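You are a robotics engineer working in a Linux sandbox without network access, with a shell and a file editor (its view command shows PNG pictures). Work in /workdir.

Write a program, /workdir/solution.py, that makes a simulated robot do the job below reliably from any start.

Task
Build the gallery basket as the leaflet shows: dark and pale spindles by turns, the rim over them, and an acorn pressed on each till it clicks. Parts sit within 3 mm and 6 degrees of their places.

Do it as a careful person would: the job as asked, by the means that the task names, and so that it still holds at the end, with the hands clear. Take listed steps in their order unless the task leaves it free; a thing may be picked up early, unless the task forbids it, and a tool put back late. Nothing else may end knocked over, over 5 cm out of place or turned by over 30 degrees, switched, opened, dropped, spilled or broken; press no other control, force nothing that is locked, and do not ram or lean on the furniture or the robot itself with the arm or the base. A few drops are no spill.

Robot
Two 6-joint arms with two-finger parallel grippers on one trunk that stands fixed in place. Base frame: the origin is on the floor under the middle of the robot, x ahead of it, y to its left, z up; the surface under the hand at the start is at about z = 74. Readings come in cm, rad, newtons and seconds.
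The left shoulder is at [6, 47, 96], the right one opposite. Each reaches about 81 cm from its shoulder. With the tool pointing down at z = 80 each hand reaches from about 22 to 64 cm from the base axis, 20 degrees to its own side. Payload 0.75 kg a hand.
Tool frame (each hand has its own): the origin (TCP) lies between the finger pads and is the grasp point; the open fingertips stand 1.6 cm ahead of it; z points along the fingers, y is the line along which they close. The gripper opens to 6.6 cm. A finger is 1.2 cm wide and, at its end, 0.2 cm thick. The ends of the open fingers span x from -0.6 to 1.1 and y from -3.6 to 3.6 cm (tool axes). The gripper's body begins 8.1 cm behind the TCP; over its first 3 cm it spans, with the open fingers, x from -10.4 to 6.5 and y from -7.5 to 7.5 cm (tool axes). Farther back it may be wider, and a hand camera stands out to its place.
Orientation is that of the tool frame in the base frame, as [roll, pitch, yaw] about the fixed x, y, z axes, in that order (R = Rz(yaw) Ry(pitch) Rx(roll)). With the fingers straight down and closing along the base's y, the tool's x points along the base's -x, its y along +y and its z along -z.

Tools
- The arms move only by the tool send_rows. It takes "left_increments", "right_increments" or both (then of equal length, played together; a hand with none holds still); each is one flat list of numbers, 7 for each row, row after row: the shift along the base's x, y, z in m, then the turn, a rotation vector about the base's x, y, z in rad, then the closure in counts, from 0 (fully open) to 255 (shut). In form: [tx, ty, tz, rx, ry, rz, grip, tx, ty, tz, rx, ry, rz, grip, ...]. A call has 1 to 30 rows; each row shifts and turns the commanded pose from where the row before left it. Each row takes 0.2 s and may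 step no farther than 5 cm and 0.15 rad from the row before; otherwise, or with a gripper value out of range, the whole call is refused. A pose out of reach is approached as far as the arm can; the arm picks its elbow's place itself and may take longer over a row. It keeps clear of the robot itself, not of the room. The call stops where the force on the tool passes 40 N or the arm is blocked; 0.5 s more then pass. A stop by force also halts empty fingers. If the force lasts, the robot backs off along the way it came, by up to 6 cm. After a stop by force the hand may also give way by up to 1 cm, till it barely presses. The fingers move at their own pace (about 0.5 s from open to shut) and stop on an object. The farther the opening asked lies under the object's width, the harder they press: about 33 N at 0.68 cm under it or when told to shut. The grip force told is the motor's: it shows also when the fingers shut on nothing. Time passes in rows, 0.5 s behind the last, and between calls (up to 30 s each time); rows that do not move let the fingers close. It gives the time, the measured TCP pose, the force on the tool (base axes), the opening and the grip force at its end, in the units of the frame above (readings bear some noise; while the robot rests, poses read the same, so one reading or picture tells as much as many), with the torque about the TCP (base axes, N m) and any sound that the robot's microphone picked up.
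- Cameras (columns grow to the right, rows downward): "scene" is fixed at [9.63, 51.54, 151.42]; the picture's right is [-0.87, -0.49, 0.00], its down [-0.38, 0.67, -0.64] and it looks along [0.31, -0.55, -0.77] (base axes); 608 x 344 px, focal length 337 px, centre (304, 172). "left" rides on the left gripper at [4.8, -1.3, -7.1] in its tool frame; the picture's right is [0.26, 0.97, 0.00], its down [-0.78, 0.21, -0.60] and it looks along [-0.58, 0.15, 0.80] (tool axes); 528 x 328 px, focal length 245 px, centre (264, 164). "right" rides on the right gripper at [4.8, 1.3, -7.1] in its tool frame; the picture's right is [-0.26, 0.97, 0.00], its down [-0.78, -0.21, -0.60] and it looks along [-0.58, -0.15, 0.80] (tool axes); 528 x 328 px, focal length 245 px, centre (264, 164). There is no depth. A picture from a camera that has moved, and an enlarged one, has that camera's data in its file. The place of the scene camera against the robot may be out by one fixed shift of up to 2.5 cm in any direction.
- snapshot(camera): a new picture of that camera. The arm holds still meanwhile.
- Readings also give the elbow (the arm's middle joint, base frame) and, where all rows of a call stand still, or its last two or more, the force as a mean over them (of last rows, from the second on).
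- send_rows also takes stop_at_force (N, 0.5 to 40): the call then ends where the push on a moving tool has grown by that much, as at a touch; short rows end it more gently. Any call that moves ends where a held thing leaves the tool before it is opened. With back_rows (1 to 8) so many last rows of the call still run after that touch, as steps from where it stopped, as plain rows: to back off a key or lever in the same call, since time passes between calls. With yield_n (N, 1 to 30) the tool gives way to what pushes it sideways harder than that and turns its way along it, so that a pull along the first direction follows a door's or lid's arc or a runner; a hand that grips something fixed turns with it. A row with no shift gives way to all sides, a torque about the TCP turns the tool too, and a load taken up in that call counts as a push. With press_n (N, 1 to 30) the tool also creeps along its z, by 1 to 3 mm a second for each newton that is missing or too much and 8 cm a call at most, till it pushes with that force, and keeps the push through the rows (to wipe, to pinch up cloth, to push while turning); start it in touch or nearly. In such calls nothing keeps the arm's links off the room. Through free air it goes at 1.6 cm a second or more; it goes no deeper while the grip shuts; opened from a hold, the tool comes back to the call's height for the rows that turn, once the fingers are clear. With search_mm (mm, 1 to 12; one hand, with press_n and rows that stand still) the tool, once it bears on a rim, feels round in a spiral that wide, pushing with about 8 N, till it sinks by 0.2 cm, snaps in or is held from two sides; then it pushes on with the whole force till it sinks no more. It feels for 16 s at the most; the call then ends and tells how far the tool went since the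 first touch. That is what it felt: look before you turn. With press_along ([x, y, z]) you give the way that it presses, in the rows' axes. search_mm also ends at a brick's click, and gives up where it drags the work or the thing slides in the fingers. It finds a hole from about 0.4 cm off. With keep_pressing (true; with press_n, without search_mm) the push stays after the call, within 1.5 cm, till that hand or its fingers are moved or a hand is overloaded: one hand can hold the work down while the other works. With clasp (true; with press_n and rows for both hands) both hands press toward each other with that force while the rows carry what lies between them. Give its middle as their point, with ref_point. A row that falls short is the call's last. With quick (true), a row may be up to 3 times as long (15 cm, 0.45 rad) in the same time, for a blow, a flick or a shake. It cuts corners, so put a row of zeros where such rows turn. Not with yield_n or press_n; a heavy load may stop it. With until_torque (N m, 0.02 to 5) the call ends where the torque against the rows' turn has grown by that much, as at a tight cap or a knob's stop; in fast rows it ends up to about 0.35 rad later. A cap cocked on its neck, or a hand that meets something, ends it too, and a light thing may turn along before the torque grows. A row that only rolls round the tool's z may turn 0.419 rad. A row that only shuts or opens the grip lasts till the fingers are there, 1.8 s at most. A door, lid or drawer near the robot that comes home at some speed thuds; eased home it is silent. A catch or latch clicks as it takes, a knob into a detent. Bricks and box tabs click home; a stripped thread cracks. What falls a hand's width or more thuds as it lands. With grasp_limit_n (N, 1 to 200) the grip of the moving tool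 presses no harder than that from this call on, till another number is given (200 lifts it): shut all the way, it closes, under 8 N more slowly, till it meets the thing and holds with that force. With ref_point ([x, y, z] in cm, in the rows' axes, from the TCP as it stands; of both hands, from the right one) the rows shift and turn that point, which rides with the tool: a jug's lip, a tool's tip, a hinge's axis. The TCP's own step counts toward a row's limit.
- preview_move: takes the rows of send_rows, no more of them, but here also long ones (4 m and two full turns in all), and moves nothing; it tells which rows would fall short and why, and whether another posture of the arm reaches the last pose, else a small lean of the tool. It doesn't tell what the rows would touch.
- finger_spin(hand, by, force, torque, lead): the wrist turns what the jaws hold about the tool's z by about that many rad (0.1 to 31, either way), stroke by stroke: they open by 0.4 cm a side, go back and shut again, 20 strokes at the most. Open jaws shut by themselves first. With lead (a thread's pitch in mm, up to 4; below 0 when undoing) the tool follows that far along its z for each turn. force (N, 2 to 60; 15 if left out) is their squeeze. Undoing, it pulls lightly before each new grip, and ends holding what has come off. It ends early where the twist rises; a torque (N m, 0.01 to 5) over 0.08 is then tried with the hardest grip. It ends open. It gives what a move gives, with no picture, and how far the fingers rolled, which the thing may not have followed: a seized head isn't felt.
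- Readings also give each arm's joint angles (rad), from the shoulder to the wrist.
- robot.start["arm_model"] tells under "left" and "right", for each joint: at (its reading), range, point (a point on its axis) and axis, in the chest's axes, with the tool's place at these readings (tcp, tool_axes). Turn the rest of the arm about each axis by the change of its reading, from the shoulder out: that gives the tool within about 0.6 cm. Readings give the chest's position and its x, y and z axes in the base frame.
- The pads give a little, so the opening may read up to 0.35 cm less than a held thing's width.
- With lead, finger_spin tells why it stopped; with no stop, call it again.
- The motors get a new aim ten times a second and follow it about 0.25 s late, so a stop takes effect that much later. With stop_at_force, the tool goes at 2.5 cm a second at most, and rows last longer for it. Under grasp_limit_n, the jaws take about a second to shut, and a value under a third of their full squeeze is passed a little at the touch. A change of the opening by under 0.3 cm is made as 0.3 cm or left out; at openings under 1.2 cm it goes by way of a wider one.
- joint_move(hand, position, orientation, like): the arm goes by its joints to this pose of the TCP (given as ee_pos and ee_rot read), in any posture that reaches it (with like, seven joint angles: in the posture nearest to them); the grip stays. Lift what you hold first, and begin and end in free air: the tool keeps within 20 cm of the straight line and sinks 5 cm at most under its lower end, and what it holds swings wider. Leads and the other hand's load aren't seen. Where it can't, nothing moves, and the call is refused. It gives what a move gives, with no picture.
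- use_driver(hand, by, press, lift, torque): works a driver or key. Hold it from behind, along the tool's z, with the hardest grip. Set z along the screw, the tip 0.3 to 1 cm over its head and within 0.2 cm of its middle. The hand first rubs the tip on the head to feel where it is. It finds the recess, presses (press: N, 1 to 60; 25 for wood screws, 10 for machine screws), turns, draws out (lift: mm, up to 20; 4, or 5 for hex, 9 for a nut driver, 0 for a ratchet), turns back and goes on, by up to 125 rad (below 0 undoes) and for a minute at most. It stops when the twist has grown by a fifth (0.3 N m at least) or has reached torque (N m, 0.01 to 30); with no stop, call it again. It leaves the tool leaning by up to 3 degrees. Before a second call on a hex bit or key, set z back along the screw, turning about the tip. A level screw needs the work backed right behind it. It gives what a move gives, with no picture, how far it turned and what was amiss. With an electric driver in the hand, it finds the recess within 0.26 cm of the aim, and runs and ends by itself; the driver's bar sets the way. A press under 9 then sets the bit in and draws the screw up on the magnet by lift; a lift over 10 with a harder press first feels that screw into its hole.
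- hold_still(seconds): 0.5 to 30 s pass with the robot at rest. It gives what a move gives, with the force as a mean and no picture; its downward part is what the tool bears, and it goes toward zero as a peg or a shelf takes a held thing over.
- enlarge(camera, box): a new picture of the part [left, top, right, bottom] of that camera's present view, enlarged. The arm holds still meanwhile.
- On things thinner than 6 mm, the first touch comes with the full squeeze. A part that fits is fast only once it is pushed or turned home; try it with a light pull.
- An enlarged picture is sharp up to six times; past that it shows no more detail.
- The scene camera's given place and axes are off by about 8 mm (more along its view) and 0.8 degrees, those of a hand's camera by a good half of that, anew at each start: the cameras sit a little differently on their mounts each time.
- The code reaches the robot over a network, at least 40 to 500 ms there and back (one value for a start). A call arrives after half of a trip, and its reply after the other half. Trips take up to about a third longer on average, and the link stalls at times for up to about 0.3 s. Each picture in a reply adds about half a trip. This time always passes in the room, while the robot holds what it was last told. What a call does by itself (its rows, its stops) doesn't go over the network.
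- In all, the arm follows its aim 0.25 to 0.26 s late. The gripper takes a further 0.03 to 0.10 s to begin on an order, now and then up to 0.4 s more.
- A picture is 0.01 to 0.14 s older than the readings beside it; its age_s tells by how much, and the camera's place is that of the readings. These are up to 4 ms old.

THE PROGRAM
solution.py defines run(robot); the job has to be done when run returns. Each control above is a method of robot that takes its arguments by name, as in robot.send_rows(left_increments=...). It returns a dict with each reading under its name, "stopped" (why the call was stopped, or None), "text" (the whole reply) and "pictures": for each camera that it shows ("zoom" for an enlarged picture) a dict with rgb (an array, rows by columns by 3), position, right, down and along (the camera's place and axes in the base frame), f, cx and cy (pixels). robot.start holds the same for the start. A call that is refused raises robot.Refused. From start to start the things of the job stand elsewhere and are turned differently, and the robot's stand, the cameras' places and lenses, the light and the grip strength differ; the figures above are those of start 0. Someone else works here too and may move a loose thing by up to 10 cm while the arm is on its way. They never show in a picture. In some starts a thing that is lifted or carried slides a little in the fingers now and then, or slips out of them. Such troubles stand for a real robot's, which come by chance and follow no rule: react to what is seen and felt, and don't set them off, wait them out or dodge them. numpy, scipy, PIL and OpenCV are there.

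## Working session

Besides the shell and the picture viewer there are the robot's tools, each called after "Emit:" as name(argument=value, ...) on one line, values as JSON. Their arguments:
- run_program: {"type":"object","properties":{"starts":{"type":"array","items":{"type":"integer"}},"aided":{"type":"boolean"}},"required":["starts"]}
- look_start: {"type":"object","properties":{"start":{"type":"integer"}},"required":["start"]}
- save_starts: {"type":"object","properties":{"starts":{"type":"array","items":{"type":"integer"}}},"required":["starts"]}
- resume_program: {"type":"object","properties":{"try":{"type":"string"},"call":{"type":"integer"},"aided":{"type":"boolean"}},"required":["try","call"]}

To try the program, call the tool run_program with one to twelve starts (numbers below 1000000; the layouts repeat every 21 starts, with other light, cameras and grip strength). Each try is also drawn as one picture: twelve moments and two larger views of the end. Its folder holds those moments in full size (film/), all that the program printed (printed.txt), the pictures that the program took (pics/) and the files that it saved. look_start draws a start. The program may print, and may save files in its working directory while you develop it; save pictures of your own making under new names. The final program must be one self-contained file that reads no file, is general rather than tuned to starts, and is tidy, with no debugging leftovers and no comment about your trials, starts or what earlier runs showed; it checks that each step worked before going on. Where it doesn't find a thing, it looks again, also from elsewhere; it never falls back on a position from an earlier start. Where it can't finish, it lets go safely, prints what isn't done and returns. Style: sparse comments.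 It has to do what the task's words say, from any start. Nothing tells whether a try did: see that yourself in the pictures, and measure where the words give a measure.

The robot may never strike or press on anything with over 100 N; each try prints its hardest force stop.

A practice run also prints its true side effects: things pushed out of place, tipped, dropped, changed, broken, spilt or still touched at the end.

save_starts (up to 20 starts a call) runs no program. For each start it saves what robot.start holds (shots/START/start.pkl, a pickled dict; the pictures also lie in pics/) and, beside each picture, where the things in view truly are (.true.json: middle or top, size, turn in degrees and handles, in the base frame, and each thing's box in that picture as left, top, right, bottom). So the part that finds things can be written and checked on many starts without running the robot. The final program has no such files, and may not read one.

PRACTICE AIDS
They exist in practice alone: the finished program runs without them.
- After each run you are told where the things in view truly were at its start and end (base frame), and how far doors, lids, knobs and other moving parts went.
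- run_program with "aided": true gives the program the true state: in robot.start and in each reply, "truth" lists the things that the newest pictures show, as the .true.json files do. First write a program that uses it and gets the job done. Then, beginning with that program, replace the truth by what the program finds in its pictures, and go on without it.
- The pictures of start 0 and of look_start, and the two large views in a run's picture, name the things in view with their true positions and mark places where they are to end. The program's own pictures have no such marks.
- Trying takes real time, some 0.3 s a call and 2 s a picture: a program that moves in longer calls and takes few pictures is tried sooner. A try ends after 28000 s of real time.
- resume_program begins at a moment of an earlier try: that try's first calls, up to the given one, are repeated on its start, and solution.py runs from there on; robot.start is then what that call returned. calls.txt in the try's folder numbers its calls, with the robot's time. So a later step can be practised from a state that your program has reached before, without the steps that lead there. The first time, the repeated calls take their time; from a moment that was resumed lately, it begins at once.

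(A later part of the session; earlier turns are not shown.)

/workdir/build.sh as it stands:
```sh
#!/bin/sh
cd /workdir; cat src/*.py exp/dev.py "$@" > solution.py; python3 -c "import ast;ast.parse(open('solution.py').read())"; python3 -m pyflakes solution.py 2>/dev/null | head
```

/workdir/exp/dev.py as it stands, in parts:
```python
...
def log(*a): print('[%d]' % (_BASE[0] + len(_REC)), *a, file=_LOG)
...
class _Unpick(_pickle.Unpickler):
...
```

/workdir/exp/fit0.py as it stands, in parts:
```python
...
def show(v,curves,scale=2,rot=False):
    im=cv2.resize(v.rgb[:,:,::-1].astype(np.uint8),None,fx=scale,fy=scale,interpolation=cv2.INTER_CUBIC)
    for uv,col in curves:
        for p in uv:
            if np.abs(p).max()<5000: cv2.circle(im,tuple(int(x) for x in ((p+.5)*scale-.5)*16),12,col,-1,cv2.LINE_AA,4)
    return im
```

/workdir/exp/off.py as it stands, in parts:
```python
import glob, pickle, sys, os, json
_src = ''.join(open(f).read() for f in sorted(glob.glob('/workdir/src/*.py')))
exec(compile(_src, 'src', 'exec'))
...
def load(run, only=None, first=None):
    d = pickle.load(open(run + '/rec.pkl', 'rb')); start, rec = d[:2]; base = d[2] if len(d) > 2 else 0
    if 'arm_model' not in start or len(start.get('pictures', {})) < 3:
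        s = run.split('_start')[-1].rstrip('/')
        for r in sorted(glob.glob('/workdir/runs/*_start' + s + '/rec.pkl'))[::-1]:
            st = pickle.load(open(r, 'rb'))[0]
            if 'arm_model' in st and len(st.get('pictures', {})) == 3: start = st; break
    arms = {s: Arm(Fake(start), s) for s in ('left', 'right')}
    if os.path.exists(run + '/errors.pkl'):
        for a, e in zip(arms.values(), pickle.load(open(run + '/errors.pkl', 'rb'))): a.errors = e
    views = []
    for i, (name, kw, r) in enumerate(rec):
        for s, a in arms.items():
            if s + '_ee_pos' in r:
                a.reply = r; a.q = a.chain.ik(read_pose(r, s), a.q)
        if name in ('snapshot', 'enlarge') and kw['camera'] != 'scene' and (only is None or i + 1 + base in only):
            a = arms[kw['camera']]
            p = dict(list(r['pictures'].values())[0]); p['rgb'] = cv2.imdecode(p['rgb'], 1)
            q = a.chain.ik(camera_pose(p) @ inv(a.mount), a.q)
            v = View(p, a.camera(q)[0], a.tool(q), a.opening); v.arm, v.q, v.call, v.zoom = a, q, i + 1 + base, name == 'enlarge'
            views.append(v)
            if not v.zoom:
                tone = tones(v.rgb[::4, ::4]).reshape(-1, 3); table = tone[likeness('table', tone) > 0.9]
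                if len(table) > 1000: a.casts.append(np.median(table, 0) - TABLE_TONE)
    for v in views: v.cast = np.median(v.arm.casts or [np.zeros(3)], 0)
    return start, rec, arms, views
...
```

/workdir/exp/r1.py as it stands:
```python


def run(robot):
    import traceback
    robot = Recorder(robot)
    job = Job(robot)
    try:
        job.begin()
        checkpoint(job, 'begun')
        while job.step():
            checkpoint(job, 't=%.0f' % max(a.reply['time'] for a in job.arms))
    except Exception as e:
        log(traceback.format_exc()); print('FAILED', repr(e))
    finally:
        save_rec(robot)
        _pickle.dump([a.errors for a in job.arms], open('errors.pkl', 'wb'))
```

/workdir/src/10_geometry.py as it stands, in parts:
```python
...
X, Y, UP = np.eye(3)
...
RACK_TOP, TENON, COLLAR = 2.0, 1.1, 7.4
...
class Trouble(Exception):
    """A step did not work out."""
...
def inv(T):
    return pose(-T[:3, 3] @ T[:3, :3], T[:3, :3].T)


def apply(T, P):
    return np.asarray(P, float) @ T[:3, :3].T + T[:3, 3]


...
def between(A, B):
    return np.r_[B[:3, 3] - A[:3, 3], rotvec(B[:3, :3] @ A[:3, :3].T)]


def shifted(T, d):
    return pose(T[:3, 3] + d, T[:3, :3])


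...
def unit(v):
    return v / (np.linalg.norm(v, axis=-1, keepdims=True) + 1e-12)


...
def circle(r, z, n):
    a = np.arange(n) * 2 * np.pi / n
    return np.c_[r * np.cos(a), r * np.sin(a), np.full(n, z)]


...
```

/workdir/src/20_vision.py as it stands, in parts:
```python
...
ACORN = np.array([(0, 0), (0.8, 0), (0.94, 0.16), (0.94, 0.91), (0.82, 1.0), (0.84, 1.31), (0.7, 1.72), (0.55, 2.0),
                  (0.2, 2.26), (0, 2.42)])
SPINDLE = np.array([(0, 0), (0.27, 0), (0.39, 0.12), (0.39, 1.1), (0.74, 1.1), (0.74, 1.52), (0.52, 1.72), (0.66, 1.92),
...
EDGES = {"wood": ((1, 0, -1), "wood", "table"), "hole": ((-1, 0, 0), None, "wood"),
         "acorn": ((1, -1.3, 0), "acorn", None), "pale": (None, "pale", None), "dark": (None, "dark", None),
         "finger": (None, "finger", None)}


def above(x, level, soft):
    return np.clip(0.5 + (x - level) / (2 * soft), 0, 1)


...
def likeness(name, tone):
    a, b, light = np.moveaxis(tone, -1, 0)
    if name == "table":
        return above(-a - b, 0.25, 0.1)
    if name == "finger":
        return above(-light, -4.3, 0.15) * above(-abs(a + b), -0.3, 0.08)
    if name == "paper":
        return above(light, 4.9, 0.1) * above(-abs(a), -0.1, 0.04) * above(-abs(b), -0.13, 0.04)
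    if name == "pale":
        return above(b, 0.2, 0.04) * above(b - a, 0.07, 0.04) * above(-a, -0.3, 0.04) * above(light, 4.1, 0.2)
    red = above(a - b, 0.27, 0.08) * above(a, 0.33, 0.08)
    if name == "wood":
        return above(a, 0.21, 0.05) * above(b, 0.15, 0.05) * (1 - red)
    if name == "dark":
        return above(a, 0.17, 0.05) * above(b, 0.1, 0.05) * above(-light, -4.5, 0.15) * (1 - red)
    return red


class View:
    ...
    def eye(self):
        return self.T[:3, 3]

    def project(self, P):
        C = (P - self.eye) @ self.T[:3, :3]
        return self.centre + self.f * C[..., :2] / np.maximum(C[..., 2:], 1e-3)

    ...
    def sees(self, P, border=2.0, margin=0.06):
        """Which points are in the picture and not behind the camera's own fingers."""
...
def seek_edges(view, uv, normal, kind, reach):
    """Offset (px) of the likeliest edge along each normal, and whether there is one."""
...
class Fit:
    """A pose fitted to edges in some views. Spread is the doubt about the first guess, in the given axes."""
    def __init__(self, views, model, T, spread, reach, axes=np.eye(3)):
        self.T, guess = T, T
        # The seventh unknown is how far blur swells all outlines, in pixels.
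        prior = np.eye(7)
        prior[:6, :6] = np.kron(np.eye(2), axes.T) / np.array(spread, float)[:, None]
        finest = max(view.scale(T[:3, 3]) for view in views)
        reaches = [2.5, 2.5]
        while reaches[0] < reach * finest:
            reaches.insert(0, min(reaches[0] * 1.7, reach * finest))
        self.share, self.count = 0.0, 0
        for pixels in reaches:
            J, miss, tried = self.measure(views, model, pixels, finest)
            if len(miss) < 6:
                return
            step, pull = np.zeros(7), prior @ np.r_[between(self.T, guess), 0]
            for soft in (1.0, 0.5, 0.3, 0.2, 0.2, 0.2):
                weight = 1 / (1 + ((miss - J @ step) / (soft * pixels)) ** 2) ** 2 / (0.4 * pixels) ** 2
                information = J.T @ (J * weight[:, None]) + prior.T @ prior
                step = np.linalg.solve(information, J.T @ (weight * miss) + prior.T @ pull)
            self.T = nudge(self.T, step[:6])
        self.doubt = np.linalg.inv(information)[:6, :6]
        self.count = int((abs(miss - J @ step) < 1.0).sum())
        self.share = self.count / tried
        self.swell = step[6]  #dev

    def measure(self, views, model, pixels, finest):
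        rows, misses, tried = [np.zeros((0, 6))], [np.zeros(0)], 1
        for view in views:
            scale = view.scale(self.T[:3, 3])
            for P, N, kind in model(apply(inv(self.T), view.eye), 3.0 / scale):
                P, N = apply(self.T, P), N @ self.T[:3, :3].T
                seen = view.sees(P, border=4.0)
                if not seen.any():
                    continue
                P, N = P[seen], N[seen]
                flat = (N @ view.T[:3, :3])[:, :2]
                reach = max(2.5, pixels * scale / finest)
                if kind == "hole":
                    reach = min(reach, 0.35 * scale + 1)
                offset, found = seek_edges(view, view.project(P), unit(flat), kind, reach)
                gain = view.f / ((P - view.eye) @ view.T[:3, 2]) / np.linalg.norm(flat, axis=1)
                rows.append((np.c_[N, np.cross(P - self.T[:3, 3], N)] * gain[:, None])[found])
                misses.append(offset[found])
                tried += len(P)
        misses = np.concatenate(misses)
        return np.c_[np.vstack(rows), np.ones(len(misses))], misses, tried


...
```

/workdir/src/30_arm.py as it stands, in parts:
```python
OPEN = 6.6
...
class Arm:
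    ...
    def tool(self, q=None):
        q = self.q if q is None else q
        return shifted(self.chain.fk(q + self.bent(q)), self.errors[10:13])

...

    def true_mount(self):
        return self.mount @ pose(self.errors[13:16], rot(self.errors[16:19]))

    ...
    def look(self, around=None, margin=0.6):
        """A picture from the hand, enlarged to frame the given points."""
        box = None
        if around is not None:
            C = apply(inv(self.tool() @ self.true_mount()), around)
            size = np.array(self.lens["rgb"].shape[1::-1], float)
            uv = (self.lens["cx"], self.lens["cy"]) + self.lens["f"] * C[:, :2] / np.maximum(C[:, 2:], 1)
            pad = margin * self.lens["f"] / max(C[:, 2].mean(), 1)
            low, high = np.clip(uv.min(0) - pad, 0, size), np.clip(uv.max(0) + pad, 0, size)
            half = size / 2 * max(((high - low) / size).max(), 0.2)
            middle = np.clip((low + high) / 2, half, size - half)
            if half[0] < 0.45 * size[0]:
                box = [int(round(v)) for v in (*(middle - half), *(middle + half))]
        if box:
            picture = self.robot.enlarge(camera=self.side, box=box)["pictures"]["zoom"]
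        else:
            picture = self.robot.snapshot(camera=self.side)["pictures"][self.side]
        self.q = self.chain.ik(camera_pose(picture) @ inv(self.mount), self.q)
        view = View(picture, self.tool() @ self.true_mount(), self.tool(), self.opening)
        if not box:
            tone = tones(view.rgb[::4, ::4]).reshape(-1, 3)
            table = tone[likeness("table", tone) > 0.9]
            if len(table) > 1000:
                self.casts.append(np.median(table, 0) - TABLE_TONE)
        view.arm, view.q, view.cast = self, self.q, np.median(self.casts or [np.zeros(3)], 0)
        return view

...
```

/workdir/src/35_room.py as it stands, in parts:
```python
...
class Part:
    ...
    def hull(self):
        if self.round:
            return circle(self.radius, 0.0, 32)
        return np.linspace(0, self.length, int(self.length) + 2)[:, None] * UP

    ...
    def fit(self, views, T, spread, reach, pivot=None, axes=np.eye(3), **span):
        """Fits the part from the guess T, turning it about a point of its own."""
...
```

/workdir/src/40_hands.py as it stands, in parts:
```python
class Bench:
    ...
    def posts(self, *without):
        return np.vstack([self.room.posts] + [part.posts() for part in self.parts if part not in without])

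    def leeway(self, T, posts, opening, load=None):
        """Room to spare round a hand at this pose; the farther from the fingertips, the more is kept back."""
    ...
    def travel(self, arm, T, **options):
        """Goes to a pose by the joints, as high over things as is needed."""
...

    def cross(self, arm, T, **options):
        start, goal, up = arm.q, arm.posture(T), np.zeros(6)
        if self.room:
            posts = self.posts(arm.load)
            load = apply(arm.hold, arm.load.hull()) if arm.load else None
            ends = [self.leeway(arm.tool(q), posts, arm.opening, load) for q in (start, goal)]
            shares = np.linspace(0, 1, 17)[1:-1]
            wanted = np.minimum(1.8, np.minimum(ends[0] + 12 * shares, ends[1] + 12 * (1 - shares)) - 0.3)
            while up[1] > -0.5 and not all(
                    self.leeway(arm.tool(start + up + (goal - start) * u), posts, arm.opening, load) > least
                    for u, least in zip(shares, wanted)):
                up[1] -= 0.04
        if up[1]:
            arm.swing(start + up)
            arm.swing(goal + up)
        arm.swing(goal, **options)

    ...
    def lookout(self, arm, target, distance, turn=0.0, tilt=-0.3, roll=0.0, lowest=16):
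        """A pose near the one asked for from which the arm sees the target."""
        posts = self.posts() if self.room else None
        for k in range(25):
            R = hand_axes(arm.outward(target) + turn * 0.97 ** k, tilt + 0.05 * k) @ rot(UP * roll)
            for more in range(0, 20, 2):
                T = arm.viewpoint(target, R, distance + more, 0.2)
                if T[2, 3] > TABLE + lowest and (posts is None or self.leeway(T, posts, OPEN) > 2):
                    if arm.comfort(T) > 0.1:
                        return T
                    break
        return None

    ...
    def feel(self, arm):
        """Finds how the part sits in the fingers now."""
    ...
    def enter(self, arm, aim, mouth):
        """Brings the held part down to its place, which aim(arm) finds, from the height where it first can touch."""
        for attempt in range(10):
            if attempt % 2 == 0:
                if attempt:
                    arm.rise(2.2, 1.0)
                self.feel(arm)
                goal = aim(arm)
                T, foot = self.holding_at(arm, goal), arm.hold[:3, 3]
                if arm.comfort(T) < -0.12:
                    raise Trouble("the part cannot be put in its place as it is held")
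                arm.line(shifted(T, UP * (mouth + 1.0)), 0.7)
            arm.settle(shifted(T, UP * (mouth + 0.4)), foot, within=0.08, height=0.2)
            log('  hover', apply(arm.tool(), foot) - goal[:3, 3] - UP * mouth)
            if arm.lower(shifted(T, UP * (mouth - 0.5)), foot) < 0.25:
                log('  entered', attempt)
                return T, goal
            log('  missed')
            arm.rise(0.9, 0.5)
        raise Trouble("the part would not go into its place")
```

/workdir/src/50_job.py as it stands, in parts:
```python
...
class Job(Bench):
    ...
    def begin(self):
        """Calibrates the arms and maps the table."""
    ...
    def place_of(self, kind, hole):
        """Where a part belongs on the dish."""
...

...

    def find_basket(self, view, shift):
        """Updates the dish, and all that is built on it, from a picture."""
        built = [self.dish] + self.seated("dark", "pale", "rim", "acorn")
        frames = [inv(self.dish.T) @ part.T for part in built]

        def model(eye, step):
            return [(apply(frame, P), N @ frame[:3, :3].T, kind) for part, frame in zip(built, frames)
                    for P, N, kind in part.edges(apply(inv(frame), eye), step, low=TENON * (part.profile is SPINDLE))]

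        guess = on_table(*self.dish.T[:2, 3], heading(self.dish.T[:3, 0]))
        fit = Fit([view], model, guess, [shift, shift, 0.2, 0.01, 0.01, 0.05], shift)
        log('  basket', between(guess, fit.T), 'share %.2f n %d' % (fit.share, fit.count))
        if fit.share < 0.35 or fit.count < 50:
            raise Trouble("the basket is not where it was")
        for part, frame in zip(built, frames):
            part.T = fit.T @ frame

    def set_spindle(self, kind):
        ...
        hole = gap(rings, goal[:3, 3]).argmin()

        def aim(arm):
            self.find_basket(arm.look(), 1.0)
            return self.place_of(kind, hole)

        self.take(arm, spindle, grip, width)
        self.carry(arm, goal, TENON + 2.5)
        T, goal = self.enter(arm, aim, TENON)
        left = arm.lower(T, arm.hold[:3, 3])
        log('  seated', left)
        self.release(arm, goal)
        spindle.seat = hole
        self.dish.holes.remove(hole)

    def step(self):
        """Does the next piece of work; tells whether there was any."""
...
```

```bash
cd /workdir; for s in 4 7 10; do echo == $s; grep -v '^  File\|^    \|Traceback\|^$' runs/017_start$s/log.txt | cut -c1-200; done; cat exp/show.py
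```

```text
== 4
[61] rack dark [0.88 0.87 0.82 0.78] [ 61.    -7.    60.51 -21.99]
[61] rack pale [0.84 0.64 0.55 0.54] [63.5  22.5  56.99 36.01]
[61] begin dish [49.28  6.74 74.  ] rim [41.43 33.58 74.  ] site [37.5 -1.  74. ] acorns [[73.2, -23.2], [65.2, 9.2], [42.4, -14.0], [45.2, 19.2], [35.6, -1.6], [46.0, -36.8], [32.8, 15.2], [28.0, 14.
[61] checkpoint 61 begun
[64]   examine [0.21 0.35 0.35 0.25 0.17 0.23 0.16 0.31 0.3  0.95 0.96 0.96 0.04]
[64]   refit acorn [ 0.   -0.   -0.03 -0.   -0.   -0.  ] share 0.96 n 135
[64] plan acorn [ 42.23 -13.34  74.97] [ 0.07 -1.    0.01] cost 0.84 ('right', array([-0.06,  0.78, -0.63]), array([ 40., -26.,  74.]))
[67]   refit acorn [ 0.02 -0.13 -0.04  0.    0.   -0.  ] share 0.93 n 189
[71]   refit acorn [-0.01  0.02 -0.02  0.    0.    0.  ] share 0.60 n 154
[75]   at grip [-0.05  0.05  0.02 -0.    0.   -0.  ]
[76]   gripped 1.66 [-0.    0.06 -0.02 -0.    0.   -0.  ]
[81]   in hand [0.04 0.05 0.06 0.06 0.06 0.03] shares [0.76] 124
[84]    lower [-0.08  0.01  0.12] lag 0.12
[85]    lower [-0.15 -0.03 -0.07] lag 0.05
[87] checkpoint 87 t=162
[90]   examine [0.2  0.88 0.13 0.22 0.32 0.26 0.24 0.21 0.18 0.28 0.07 0.19 0.86]
[90]   refit acorn [ 0.01  0.01 -0.04 -0.   -0.   -0.  ] share 0.88 n 124
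[90] plan acorn [34.69 -1.16 74.95] [ 0.94 -0.35  0.01] cost 1.27 ('right', array([-0.6 ,  0.23, -0.77]), array([ 36., -20.,  74.]))
[93]   refit acorn [ 0.03 -0.01 -0.04  0.    0.01 -0.  ] share 0.93 n 162
[98]   refit acorn [-0.01 -0.03 -0.06  0.    0.    0.  ] share 0.92 n 165
[102]   at grip [ 0.01  0.01 -0.01  0.    0.    0.  ]
[103]   gripped 1.66 [ 0.11  0.04 -0.08  0.   -0.    0.  ]
[108]   in hand [-0.15  0.09  0.03 -0.01  0.13  0.  ] shares [0.46 0.47 0.25 0.48 0.32 0.47 0.27 0.42 0.28] 48
[110]    lower [ 0.06 -0.09  0.08] lag 0.00
[112] checkpoint 112 t=200
[115]   refit dish [-0.   -0.02 -0.04 -0.   -0.   -0.  ] share 0.94 n 351
[121]    lower [-0.12  0.1   1.26] lag 0.00
[122]    lower [ 0.09 -0.08  0.75] lag 0.00
[123]    lower [ 0.2  -0.18  0.56] lag 0.31
[124]    lower [ 0.2  -0.17  0.55] lag 0.80
[124] tow left floor 0.8501532639796949 [ 0.13 -0.15 -0.98] [ 0.1  -0.17 -0.98]
[125]   towing [44.01  2.97 74.99] [ 9.7 -7.9 -1.8]
[126]   towing [41.27  1.35 74.98] [10.7 -9.  -0.6]
[127]   towing [38.87 -0.07 75.  ] [-1.9  5.3  0.2]
[128]   towing [37.2  -1.41 75.05] [ 5.2 -4.3 -1.1]
[129]   towing [34.94 -2.75 75.1 ] [-0.1  3.9 -0.1]
[130]   towing [33.28 -3.87 75.28] [-4.5 12.8  8.4]
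[162] towed [37.95 -0.11 74.  ] [37.5 -1.  74. ]
[162] checkpoint 162 t=307
[162] plan dark [61.  -7.  74.9] [0. 0. 1.] cost 0.34 ('right', array([ 0.37,  0.31, -0.88]), array([43.28,  5.52, 74.7 ]))
[165]   refit dark [-0.12  0.08  0.02 -0.    0.01 -0.  ] share 0.65 n 142
[168]   refit dark [ 0.03 -0.03  0.05  0.   -0.    0.  ] share 0.77 n 189
[172]   at grip [ 0.02 -0.09  0.15  0.    0.   -0.  ]
[173]   gripped 0.67 [-0.02 -0.02  0.1  -0.    0.    0.01]
[178]   in hand [ 0.01  0.18 -0.05 -0.   -0.01  0.  ] shares [0.75] 147
[179]   basket [0. 0. 0. 0. 0. 0.] share 0.00 n 0
<run_path>.Trouble: the basket is not where it was
== 7
[61] rack dark [0.95 0.88 0.82 0.84] [ 56.5  -15.5   56.36  -0.5 ]
[61] rack pale [0.58 0.45 0.42 0.57] [53.5  23.   54.26 37.98]
[61] begin dish [41.34  7.59 74.  ] rim [29.28 34.86 74.  ] site [34.5 -1.  74. ] acorns [[47.2, -8.0], [47.2, -13.2], [40.0, -9.6], [50.0, -22.4], [34.4, -7.6], [41.2, -28.4], [28.4, -6.0], [27.2, -1
[61] checkpoint 61 begun
[64]   examine [0.2  0.38 0.39 0.04 0.96 0.96 0.97 0.32 0.32 0.23 0.2  0.25 0.23]
[64]   refit acorn [ 0.01  0.   -0.06 -0.   -0.   -0.  ] share 0.97 n 139
[64] plan acorn [ 40.66 -10.86  74.93] [-0.41  0.91  0.  ] cost 1.55 ('left', array([ 0.14, -0.64, -0.75]), array([44., 28., 74.]))
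[68]   refit acorn [-0.04 -0.15  0.04 -0.01 -0.   -0.  ] share 0.95 n 169
[70]   refit acorn [ 0.    0.03 -0.01 -0.   -0.    0.  ] share 0.93 n 163
[76]   at grip [ 0.06 -0.01  0.1  -0.   -0.   -0.  ]
[77]   gripped 1.68 [ 0.02  0.07 -0.    0.    0.   -0.  ]
[82]   in hand [-0.12 -0.08 -0.12  0.01 -0.01 -0.01] shares [0.46 0.41 0.42 0.42 0.43 0.25 0.3  0.28 0.26] 53
[85]    lower [-0.15 -0.06 -0.16] lag 0.00
[87] checkpoint 87 t=157
[90]   examine [0.21 0.37 0.04 0.96 0.96 0.94 0.15 0.25 0.2  0.2  0.26 0.26 0.36]
[90]   refit acorn [ 0.01  0.   -0.05 -0.    0.    0.  ] share 0.95 n 136
[90] plan acorn [34.26 -8.18 74.94] [ 0.12  0.99 -0.  ] cost 1.01 ('left', array([-0.08, -0.64, -0.76]), array([38., 24., 74.]))
[94]   refit acorn [-0.06 -0.16  0.02 -0.01  0.   -0.  ] share 0.95 n 162
[97]   refit acorn [ 0.03 -0.02 -0.01 -0.    0.    0.  ] share 0.92 n 159
[101]   at grip [ 0.04  0.02 -0.08  0.    0.    0.  ]
[102]   gripped 1.68 [ 0.14 -0.07 -0.04  0.    0.   -0.  ]
[107]   in hand [-0.05 -0.07 -0.09  0.01  0.01 -0.01] shares [0.39 0.34 0.37 0.32 0.39 0.22 0.39 0.21 0.24] 46
<run_path>.Trouble: the part in the fingers is not to be seen
== 10
[61] rack dark [0.95 0.86 0.87 0.82] [ 50.5  -10.    52.71 -24.84]
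[61] rack pale [0.69 0.66 0.56 0.65] [61.5  24.   62.86 38.94]
[61] begin dish [53.48  5.49 74.  ] rim [43.9 35.9 74. ] site [41.5  1.  74. ] acorns [[40.8, -12.0], [38.4, 10.0], [34.8, -14.4], [66.4, -33.2], [36.0, -2.0], [44.8, -19.6], [47.2, -33.2], [66.8, 12.
[61] checkpoint 61 begun
[64]   examine [0.19 0.23 0.18 0.25 0.09 0.98 0.99 0.97 0.14 0.21 0.27 0.22 0.13]
[64]   refit acorn [ 0.01  0.   -0.03 -0.   -0.    0.  ] share 0.98 n 144
[64] plan acorn [ 41.21 -12.61  74.96] [-0.82  0.58  0.  ] cost 1.05 ('right', array([ 0.64, -0.45, -0.62]), array([ 40., -28.,  74.]))
[67]   refit acorn [-0.18  0.17 -0.11 -0.   -0.   -0.01] share 0.67 n 170
[69]   refit acorn [-0.01  0.02 -0.01 -0.   -0.01  0.  ] share 0.41 n 98
<run_path>.Trouble: a part is not where it was
import pickle, sys, re, cv2, numpy as np
run, pat = sys.argv[1], sys.argv[2]
cols = int(sys.argv[3]) if len(sys.argv) > 3 else 4; scale = float(sys.argv[4]) if len(sys.argv) > 4 else 0.7
lo, hi = (int(sys.argv[5]), int(sys.argv[6])) if len(sys.argv) > 6 else (0, 10**9)
d = pickle.load(open(run + '/rec.pkl', 'rb')); rec = d[1]; base = d[2] if len(d) > 2 else 63
if re.fullmatch(r'[\d,]+', pat): calls = [int(c) for c in pat.split(',')]
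elif pat == 'all': calls = [i + 1 + base for i, r in enumerate(rec) if r[2]['pictures']]
else: calls = [int(m) for m in re.findall(r'\[(\d+)\] (?:' + pat + ')', open(run + '/log.txt').read())]
ims = []
for c in sorted(set(calls)):
    if not lo <= c <= hi: continue
    i = c - base - 1
    while not rec[i][2]['pictures']: i -= 1
    im = cv2.imdecode(list(rec[i][2]['pictures'].values())[0]['rgb'], 1)[..., ::-1]
    im = cv2.resize(im, (int(528 * scale), int(328 * scale)), interpolation=cv2.INTER_AREA)
    cv2.putText(im, '%d %s' % (i + 1 + base, rec[i][1].get('camera', '')[:1]), (2, 12), 0, 0.45, (0, 255, 255)); ims.append(im)
ims = ims[:36]
ims += [np.zeros_like(ims[0])] * (-len(ims) % cols)
cv2.imwrite('/workdir/tmp/a.png', np.vstack([np.hstack(ims[k:k + cols]) for k in range(0, len(ims), cols)]))
```

```bash
cd /workdir; cat > exp/show.py <<'E'
# usage: show.py cols scale RUN:calls|regex[:lo:hi] ...
import pickle, sys, re, cv2, numpy as np
cols, scale = int(sys.argv[1]), float(sys.argv[2]); ims = []
for spec in sys.argv[3:]:
    run, pat, *rng = spec.split(':'); run = '/workdir/runs/' + run.replace('s', '_start') if run[0].isdigit() else run
    lo, hi = map(int, rng) if rng else (0, 10**9)
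    d = pickle.load(open(run + '/rec.pkl', 'rb')); rec = d[1]; base = d[2]
    if re.fullmatch(r'[\d,]+', pat): calls = [int(c) for c in pat.split(',')]
    elif pat == 'all': calls = [i + 1 + base for i, r in enumerate(rec) if r[2]['pictures']]
    else: calls = [int(m) for m in re.findall(r'\[(\d+)\] +(?:' + pat + ')', open(run + '/log.txt').read())]
    for c in sorted(set(calls)):
        if not lo <= c <= hi: continue
        i = c - base - 1
        while not rec[i][2]['pictures']: i -= 1
        im = cv2.imdecode(list(rec[i][2]['pictures'].values())[0]['rgb'], 1)[..., ::-1]
        im = cv2.resize(im, (int(528 * scale), int(328 * scale)), interpolation=cv2.INTER_AREA)
        cv2.putText(im, '%s %d %s' % (run.split('start')[-1], i + 1 + base, rec[i][1].get('camera', '')[:1]), (2, 12), 0, 0.45, (0, 255, 255)); ims.append(im)
ims = ims[:40]
ims += [np.zeros_like(ims[0])] * (-len(ims) % cols)
cv2.imwrite('/workdir/tmp/a.png', np.vstack([np.hstack(ims[k:k + cols]) for k in range(0, len(ims), cols)]))
E
python3 exp/show.py 4 0.7 017s4:64,71,81,108,168,178,179 017s7:70,82,107 017s10:67,69
```

```text
(no output)
```

View /workdir/tmp/a.png

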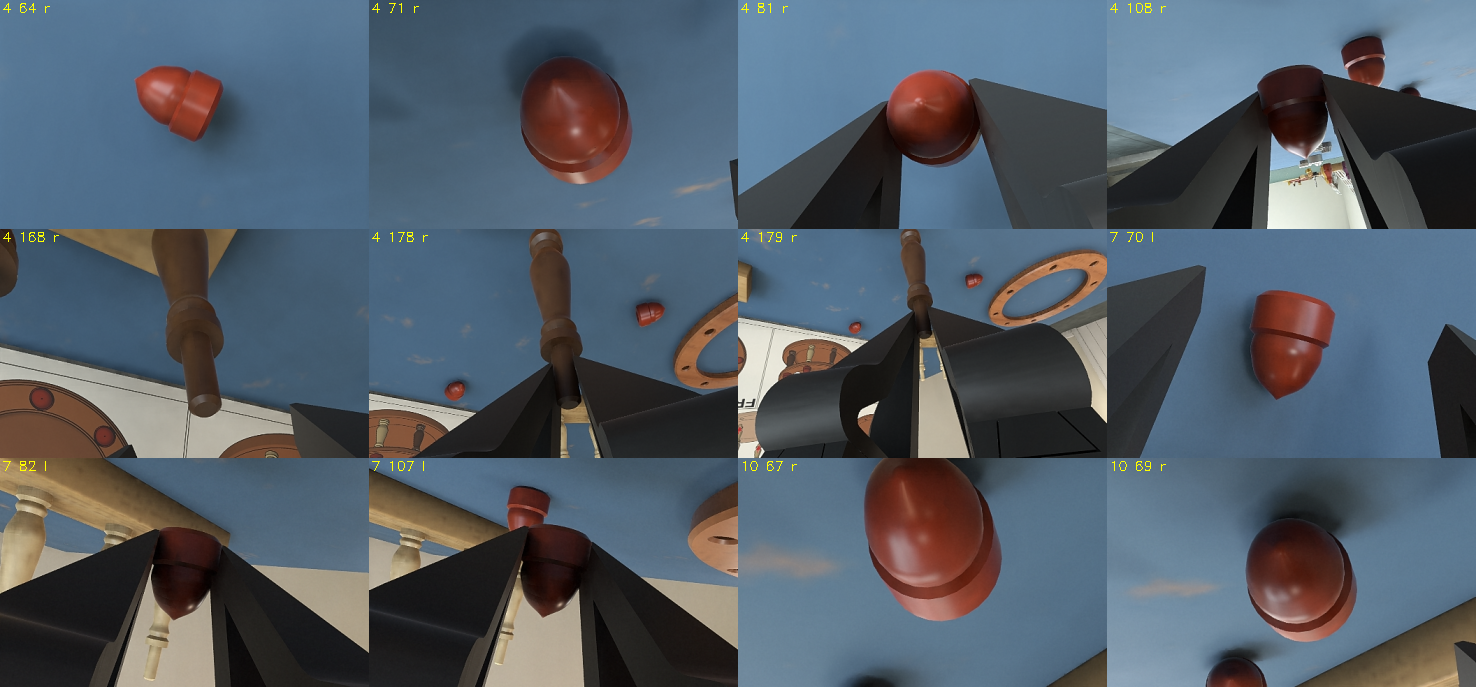

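```bash
cd /workdir; cat > exp/rp.py <<'E'
"""rp.py RUN CHECKPOINT LO HI [cols scale]: replay from a checkpoint, draw the fits on pictures LO..HI"""
import sys, glob, pickle, traceback, re, os
os.chdir('/workdir/tmp')
run = '/workdir/runs/' + sys.argv[1].replace('s', '_start'); ck, lo, hi = map(int, sys.argv[2:5])
cols, scale = (int(sys.argv[5]), float(sys.argv[6])) if len(sys.argv) > 6 else (4, 0.7)
exec(compile(''.join(open(f).read() for f in sorted(glob.glob('/workdir/src/*.py')) + ['/workdir/exp/dev.py']), 'src', 'exec'))
start, rec, base = pickle.load(open(run + '/rec.pkl', 'rb'))
class End(BaseException): pass
class Replay:
    Refused = KeyError
    def __init__(s): s.start, s.i, s.last = start, ck - base, None
    def __getattr__(s, name):
        def call(**kw):
            if name in ('snapshot', 'enlarge'):
                while s.i < len(rec) and not rec[s.i][2]['pictures']: s.i += 1
            if s.i >= len(rec) or s.i + base >= hi: raise End
            r = dict(rec[s.i][2])
            if r['pictures'] and name not in ('snapshot', 'enlarge'): return s.last
            s.i += 1
            if r['pictures']:
                p = dict(list(r['pictures'].values())[0]); p['rgb'] = cv2.imdecode(p['rgb'], 1); r['pictures'] = {'zoom': p, kw['camera']: p}
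            else: s.last = r
            return r
        return call
robot = Replay()
def log(*a):
    if robot.i + base >= lo: print('[%d]' % (robot.i + base), *a)
best = {}
_init = Fit.__init__
def init(self, views, model, T, *a, **k):
    _init(self, views, model, T, *a, **k); c = robot.i + base
    key = (c, model.__name__)
    if c >= lo and (key not in best or self.share >= best[key][0]): best[key] = (self.share, views[0], model, self.T.copy())
Fit.__init__ = init
path = [p for p in [run + '/ck_%d.pkl' % ck] + glob.glob('/workdir/runs/*_start%s/ck_%d.pkl' % (run.split('start')[-1], ck)) if os.path.exists(p)]
if ck:
    u = _Unpick(open(path[0], 'rb')); u.robot = robot; job = u.load()
try:
    if not ck: job = Job(robot); job.begin()
    while job.step(): pass
except End: pass
except Exception: print(traceback.format_exc()[-600:])
ims = []
for (c, name), (share, v, model, T) in best.items():
    im = cv2.resize(np.uint8(255 * (v.rgb / 255.) ** 0.7), None, fx=scale, fy=scale, interpolation=cv2.INTER_AREA if scale < 1 else cv2.INTER_CUBIC)
    for P, N, kind in model(apply(inv(T), v.eye), 4.0 / v.scale(T[:3, 3])):
        P, N = apply(T, P), N @ T[:3, :3].T; seen = v.sees(P, border=4.0); P, N = P[seen], N[seen]
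        if not len(P): continue
        off, found = seek_edges(v, v.project(P), unit((N @ v.T[:3, :3])[:, :2]), kind, 2.5)
        for (x, y), o, f in zip((v.project(P) + 0.5) * scale - 0.5, off, found):
            cv2.circle(im, (int(round(x)), int(round(y))), 1 if scale >= 0.7 else 0, (255, 0, 255) if not f else (0, 255, 0) if abs(o) < 1.2 else (255, 255, 0), -1)
    cv2.putText(im, '%d %.2f' % (c, share), (2, 12), 0, 0.45, (255, 255, 0)); ims.append(im[..., ::-1])
if ims:
    ims += [np.zeros_like(ims[0])] * (-len(ims) % cols)
    cv2.imwrite('/workdir/tmp/a.png', np.vstack([np.hstack(ims[k:k + cols]) for k in range(0, len(ims), cols)]))
E
python3 exp/rp.py 017s4 61 64 110 4 0.75 | cut -c1-150 | tail -5
```

```text
[98]   refit acorn [-0.01 -0.03 -0.06  0.    0.    0.  ] share 0.92 n 165
[102]   at grip [ 0.01  0.01 -0.01  0.    0.    0.  ]
[103]   gripped 1.66 [ 0.11  0.04 -0.08  0.   -0.    0.  ]
[108]   in hand [-0.15  0.09  0.03 -0.01  0.13  0.  ] shares [0.46 0.47 0.25 0.48 0.32 0.47 0.27 0.42 0.28] 48
[110]    lower [ 0.06 -0.09  0.08] lag 0.00
```

View /workdir/tmp/a.png

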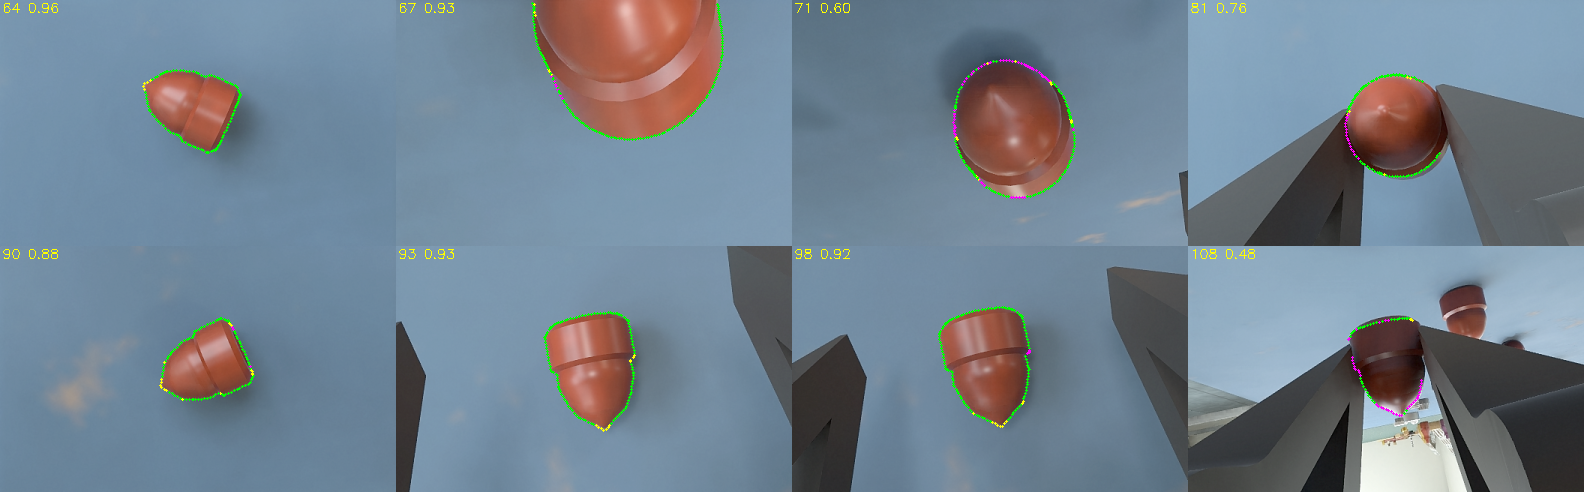

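```bash
cd /workdir; python3 - <<'E'
s=open('src/20_vision.py').read()
s=s.replace('"acorn": ((1, -1.3, 0), "acorn", None)','"acorn": ((1, -1.3, 0), "reddish", None)')
s=s.replace('''    red = above(a - b, 0.27''','''    if name == "reddish":
        return above(a - b, 0.1, 0.08) * above(a, 0.08, 0.08)
    red = above(a - b, 0.27''')
s=s.replace("(0.2, 2.26), (0, 2.42)])","(0.2, 2.25), (0, 2.39)])")
s=s.replace(''',
         "finger": (None, "finger", None)}''','}')
s=s.replace('''        self.share, self.count = 0.0, 0
        for pixels''','''        self.share, self.count, self.doubt = 0.0, 0, np.eye(6)
        for pixels''')
s=s.replace('''    def measure(self, views''','''    def doubt_at(self, point):
        """The level doubt (cm) about a point that rides along."""
        carry = np.c_[np.eye(3), np.cross(np.eye(3), point - self.T[:3, 3]).T][:2]
        return np.sqrt(np.trace(carry @ self.doubt @ carry.T))

    def measure(self, views''')
open('src/20_vision.py','w').write(s)
s=open('src/30_arm.py').read()
s=s.replace('''            pad = margin * self.lens["f"] / max(C[:, 2].mean(), 1)
            low, high = np.clip(uv.min(0) - pad, 0, size), np.clip(uv.max(0) + pad, 0, size)
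            half = size / 2 * max(((high - low) / size).max(), 0.2)
''','''            scale = self.lens["f"] / max(C[:, 2].mean(), 1)
            low, high = np.clip(uv.min(0) - margin * scale, 0, size), np.clip(uv.max(0) + margin * scale, 0, size)
            half = size / 2 * max(((high - low) / size).max(), scale / 45, 0.2)
''')
open('src/30_arm.py','w').write(s)
s=open('src/40_hands.py').read()
s=s.replace('''        posts = self.posts() if self.room else None
''','''        posts = self.posts(arm.load) if self.room else None
''')
s=s.replace("self.leeway(T, posts, OPEN) > 2)","self.leeway(T, posts, OPEN, arm.burden()) > 2)")
s=s.replace('''            posts = self.posts(arm.load)
            load = apply(arm.hold, arm.load.hull()) if arm.load else None
''','''            posts, load = self.posts(arm.load), arm.burden()
''')
s=s.replace('''                self.feel(arm)
                goal = aim(arm)
''','''                goal = aim(arm)
                self.feel(arm)
''')
open('src/40_hands.py','w').write(s)
s=open('src/30_arm.py').read()
s=s.replace('''    def true_mount(self):''','''    def burden(self):
        return apply(self.hold, self.load.hull()) if self.load else None

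    def true_mount(self):''')
open('src/30_arm.py','w').write(s)
s=open('src/50_job.py').read()
s=s.replace('''    def find_basket(self, view, shift):
        """Updates the dish, and all that is built on it, from a picture."""''','''    def find_basket(self, view, shift, point):
        """Updates the dish and all that is built on it, if the picture tells well where the point on it is."""''')
s=s.replace('''        log('  basket', between(guess, fit.T), 'share %.2f n %d' % (fit.share, fit.count))
        if fit.share < 0.35 or fit.count < 50:
            raise Trouble("the basket is not where it was")
        for part, frame in zip(built, frames):
            part.T = fit.T @ frame
''','''        log('  basket', between(guess, fit.T), 'share %.2f n %d doubt %.3f' % (fit.share, fit.count, fit.doubt_at(point)))
        if fit.share < 0.4 or fit.count < 50 or fit.doubt_at(point) > 0.06:
            return False
        for part, frame in zip(built, frames):
            part.T = fit.T @ frame
        return True

    def aim(self, arm, hole):
        """Finds the held part's place from just above it, or else from farther back."""
        goal, here = self.place_of(arm.load.kind, hole), arm.tool()
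        if not self.find_basket(arm.look(), 1.0, goal[:3, 3]):
            T = self.lookout(arm, self.dish.middle + UP * 2, 24, tilt=np.arccos(-here[2, 2]) - 0.3, lowest=10)
            if T is not None:
                self.travel(arm, T, rest=1)
            if not self.find_basket(arm.look(), 1.5, goal[:3, 3]):
                raise Trouble("the basket is not where it was")
            self.travel(arm, shifted(here, (self.place_of(arm.load.kind, hole) - goal)[:3, 3]), rest=1)
        return self.place_of(arm.load.kind, hole)
''')
s=s.replace('''
        def aim(arm):
            self.find_basket(arm.look(), 1.0)
            return self.place_of(kind, hole)

''','')
s=s.replace("self.enter(arm, aim, TENON)","self.enter(arm, lambda arm: self.aim(arm, hole), TENON)")
open('src/50_job.py','w').write(s)
E
python3 exp/rp.py 017s7 61 82 110 4 0.75 | grep 'in hand' | cut -c1-150;  python3 exp/rp.py 017s10 61 64 110 4 0.75 | grep 'refit' | cut -c1-150; python3 exp/rp.py 017s4 61 64 110 4 0.75 | grep 'in hand\|refit\|exam' | cut -c1-150; ./build.sh exp/r1.py
```

```text
[82]   in hand [-0.15 -0.07 -0.1   0.01 -0.03 -0.  ] shares [0.61 0.62 0.65 0.6  0.63 0.44 0.51 0.44 0.51] 71
[107]   in hand [-0.11 -0.03 -0.04 -0.01 -0.04  0.01] shares [0.48 0.47 0.52 0.44 0.56 0.37 0.53 0.36 0.46] 54
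[64]   refit acorn [ 0.01  0.   -0.04  0.    0.    0.  ] share 0.98 n 144
[67]   refit acorn [-0.15  0.15 -0.14  0.    0.   -0.  ] share 0.95 n 240
[69]   refit acorn [-0.02  0.03  0.    0.    0.    0.  ] share 0.84 n 201
[64]   examine [0.21 0.35 0.35 0.25 0.17 0.26 0.16 0.31 0.31 0.95 0.96 0.96 0.04]
[64]   refit acorn [ 0.   -0.   -0.03 -0.   -0.   -0.  ] share 0.96 n 136
[67]   refit acorn [ 0.03 -0.14 -0.04  0.    0.   -0.  ] share 0.96 n 196
[71]   refit acorn [-0.01  0.03 -0.02  0.    0.    0.01] share 0.87 n 221
[81]   in hand [0.08 0.07 0.02 0.05 0.1  0.02] shares [0.65 0.7  0.65 0.64 0.65 0.64 0.65 0.66 0.24] 112
[90]   examine [0.19 0.9  0.14 0.25 0.34 0.26 0.19 0.22 0.17 0.28 0.08 0.21 0.9 ]
[90]   refit acorn [ 0.01  0.   -0.04 -0.   -0.    0.  ] share 0.91 n 130
[93]   refit acorn [ 0.03 -0.01 -0.03  0.    0.01 -0.  ] share 0.94 n 165
[98]   refit acorn [-0.01 -0.03 -0.06  0.    0.    0.  ] share 0.97 n 173
[108]   in hand [-0.16  0.13  0.04 -0.01  0.01  0.  ] shares [0.52 0.53 0.52 0.54 0.5  0.36 0.31 0.36 0.35] 61
```

Emit:
run_program(starts=[4,7,10])

```text
start 4: the program ran to its end; ended at 415 s after 252 calls; force stops 0; side effects: basket spindle is still touched; picture: runs/018_start4/film.png
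truly, at the start (base frame, cm): basket dish middle [49.0, 6.5, 74.9], turned -90.0 degrees; walnut spindle middle [60.7, -7.1, 79.6], turned 87.0 degrees; maple spindle middle [57.1, 35.9, 79.6], turned 114.0 degrees; walnut spindle middle [60.4, -12.1, 79.6], turned 87.0 degrees; maple spindle middle [59.1, 31.3, 79.6], turned 114.0 degrees; walnut spindle middle [60.2, -17.1, 79.6], turned 87.0 degrees; maple spindle middle [61.1, 26.7, 79.6], turned 114.0 degrees; walnut spindle middle [59.9, -22.1, 79.6], turned 87.0 degrees; maple spindle middle [63.1, 22.1, 79.6], turned 114.0 degrees; basket rim middle [41.3, 33.4, 74.6], turned 106.0 degrees; acorn finial middle [73.0, -24.0, 74.9], turned -78.0 degrees; acorn finial middle [64.2, 8.9, 74.9], turned 175.0 degrees; acorn finial middle [32.1, 14.6, 74.9], turned -136.0 degrees; acorn finial middle [45.2, 18.8, 74.9], turned 145.0 degrees; acorn finial middle [27.2, 14.6, 74.9], turned -171.0 degrees; acorn finial middle [35.5, -1.7, 74.9], turned -21.0 degrees
truly, at the end (base frame, cm): basket dish middle [37.3, -0.7, 74.9], turned -88.0 degrees; walnut spindle middle [60.6, -7.2, 79.6], turned 86.0 degrees; maple spindle middle [57.1, 35.9, 79.6], turned 114.0 degrees; walnut spindle middle [60.1, -12.2, 79.7], turned 74.0 degrees; maple spindle middle [59.1, 31.3, 79.6], turned 114.0 degrees; walnut spindle middle [42.5, 5.1, 79.4], turned 104.0 degrees; maple spindle middle [61.1, 26.7, 79.6], turned 114.0 degrees; walnut spindle middle [30.8, 11.8, 74.8], turned 123.0 degrees; maple spindle middle [63.1, 22.1, 79.6], turned 114.0 degrees; basket rim middle [41.3, 33.4, 74.6], turned 106.0 degrees; acorn finial middle [73.0, -24.0, 74.9], turned -78.0 degrees; acorn finial middle [64.2, 8.9, 74.9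], turned 175.0 degrees; acorn finial middle [32.1, 14.6, 74.9], turned -165.0 degrees; acorn finial middle [45.2, 18.8, 74.9], turned 145.0 degrees; acorn finial middle [27.2, 14.6, 74.9], turned -171.0 degrees; acorn finial middle [39.5, -25.9, 75.2], turned -20.0 degrees
FAILED Trouble('the fingers did not close on the part as expected')

start 7: the program ran to its end; ended at 263 s after 143 calls; force stops 0; side effects: none; picture: runs/018_start7/film.png
truly, at the start (base frame, cm): basket dish middle [41.8, 7.4, 74.9], turned -96.0 degrees; walnut spindle middle [56.8, -1.1, 79.6], turned 90.0 degrees; maple spindle middle [55.0, 37.7, 79.6], turned 87.0 degrees; walnut spindle middle [56.7, -6.1, 79.6], turned 90.0 degrees; maple spindle middle [54.8, 32.7, 79.6], turned 87.0 degrees; walnut spindle middle [56.7, -11.1, 79.6], turned 90.0 degrees; maple spindle middle [54.5, 27.7, 79.6], turned 87.0 degrees; walnut spindle middle [56.6, -16.1, 79.6], turned 90.0 degrees; maple spindle middle [54.2, 22.7, 79.6], turned 87.0 degrees; basket rim middle [30.0, 34.8, 74.6], turned 58.0 degrees; acorn finial middle [41.4, -29.2, 74.9], turned -58.0 degrees; acorn finial middle [46.9, -13.6, 74.9], turned -163.0 degrees; acorn finial middle [49.9, -23.0, 74.9], turned 37.0 degrees; acorn finial middle [34.6, -7.2, 74.9], turned 82.0 degrees; acorn finial middle [26.9, -12.8, 74.9], turned -172.0 degrees; acorn finial middle [29.1, -5.9, 74.9], turned 37.0 degrees
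truly, at the end (base frame, cm): basket dish middle [41.8, 7.4, 74.9], turned -96.0 degrees; walnut spindle middle [56.8, -1.1, 79.6], turned 90.0 degrees; maple spindle middle [55.0, 37.7, 79.6], turned 87.0 degrees; walnut spindle middle [56.7, -6.1, 79.6], turned 90.0 degrees; maple spindle middle [54.8, 32.7, 79.6], turned 87.0 degrees; walnut spindle middle [56.7, -11.1, 79.6], turned 90.0 degrees; maple spindle middle [54.5, 27.7, 79.6], turned 87.0 degrees; walnut spindle middle [56.6, -16.1, 79.6], turned 90.0 degrees; maple spindle middle [54.2, 22.7, 79.6], turned 87.0 degrees; basket rim middle [30.0, 34.8, 74.6], turned 58.0 degrees; acorn finial middle [41.4, -29.2, 74.9], turned -58.0 degrees; acorn finial middle [46.9, -13.6, 74.9], turned -163.0 degrees; acorn finial middle [49.9, -23.0, 74.9], turned 37.0 degrees; acorn finial middle [46.7, 35.5, 75.2], turned 90.0 degrees; acorn finial middle [40.4, 26.1, 75.2], turned -140.0 degrees; acorn finial middle [47.5, -8.5, 74.9], turned 132.0 degrees
FAILED Trouble('a part is not where it was')

start 10: the program ran to its end; ended at 932 s after 740 calls; force stops 0; side effects: none; picture: runs/018_start10/film.png
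truly, at the start (base frame, cm): basket dish middle [53.6, 6.0, 74.9], turned -90.0 degrees; walnut spindle middle [50.8, -9.5, 79.6], turned 99.0 degrees; maple spindle middle [62.6, 39.2, 79.6], turned 85.0 degrees; walnut spindle middle [51.6, -14.5, 79.6], turned 99.0 degrees; maple spindle middle [62.2, 34.2, 79.6], turned 85.0 degrees; walnut spindle middle [52.4, -19.4, 79.6], turned 99.0 degrees; maple spindle middle [61.8, 29.3, 79.6], turned 85.0 degrees; walnut spindle middle [53.2, -24.3, 79.6], turned 99.0 degrees; maple spindle middle [61.4, 24.3, 79.6], turned 85.0 degrees; basket rim middle [43.9, 36.3, 74.6], turned 168.0 degrees; acorn finial middle [66.6, 12.4, 74.9], turned 158.0 degrees; acorn finial middle [47.7, -32.9, 74.9], turned -33.0 degrees; acorn finial middle [67.0, -32.7, 74.9], turned 32.0 degrees; acorn finial middle [38.5, 10.4, 74.9], turned 156.0 degrees; acorn finial middle [40.6, -11.6, 74.9], turned 145.0 degrees; acorn finial middle [44.5, -18.8, 74.9], turned 133.0 degrees
truly, at the end (base frame, cm): basket dish middle [41.8, 1.6, 74.9], turned -92.0 degrees; walnut spindle middle [47.1, -4.1, 79.4], turned 101.0 degrees; maple spindle middle [49.6, 1.4, 79.4], turned 45.0 degrees; walnut spindle middle [36.1, -3.7, 79.4], turned 137.0 degrees; maple spindle middle [41.5, -6.2, 79.4], turned 43.0 degrees; walnut spindle middle [36.5, 7.3, 79.4], turned 132.0 degrees; maple spindle middle [42.0, 9.4, 79.4], turned 60.0 degrees; walnut spindle middle [47.5, 6.9, 79.4], turned 121.0 degrees; maple spindle middle [34.0, 1.9, 79.4], turned 43.0 degrees; basket rim middle [43.9, 36.3, 74.6], turned 168.0 degrees; acorn finial middle [66.6, 12.4, 74.9], turned 158.0 degrees; acorn finial middle [47.7, -32.9, 74.9], turned -33.0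 degrees; acorn finial middle [67.0, -32.7, 74.9], turned 32.0 degrees; acorn finial middle [40.2, 22.5, 75.2], turned -105.0 degrees; acorn finial middle [40.5, -27.8, 75.2], turned 100.0 degrees; acorn finial middle [44.5, -18.8, 74.9], turned 133.0 degrees
```

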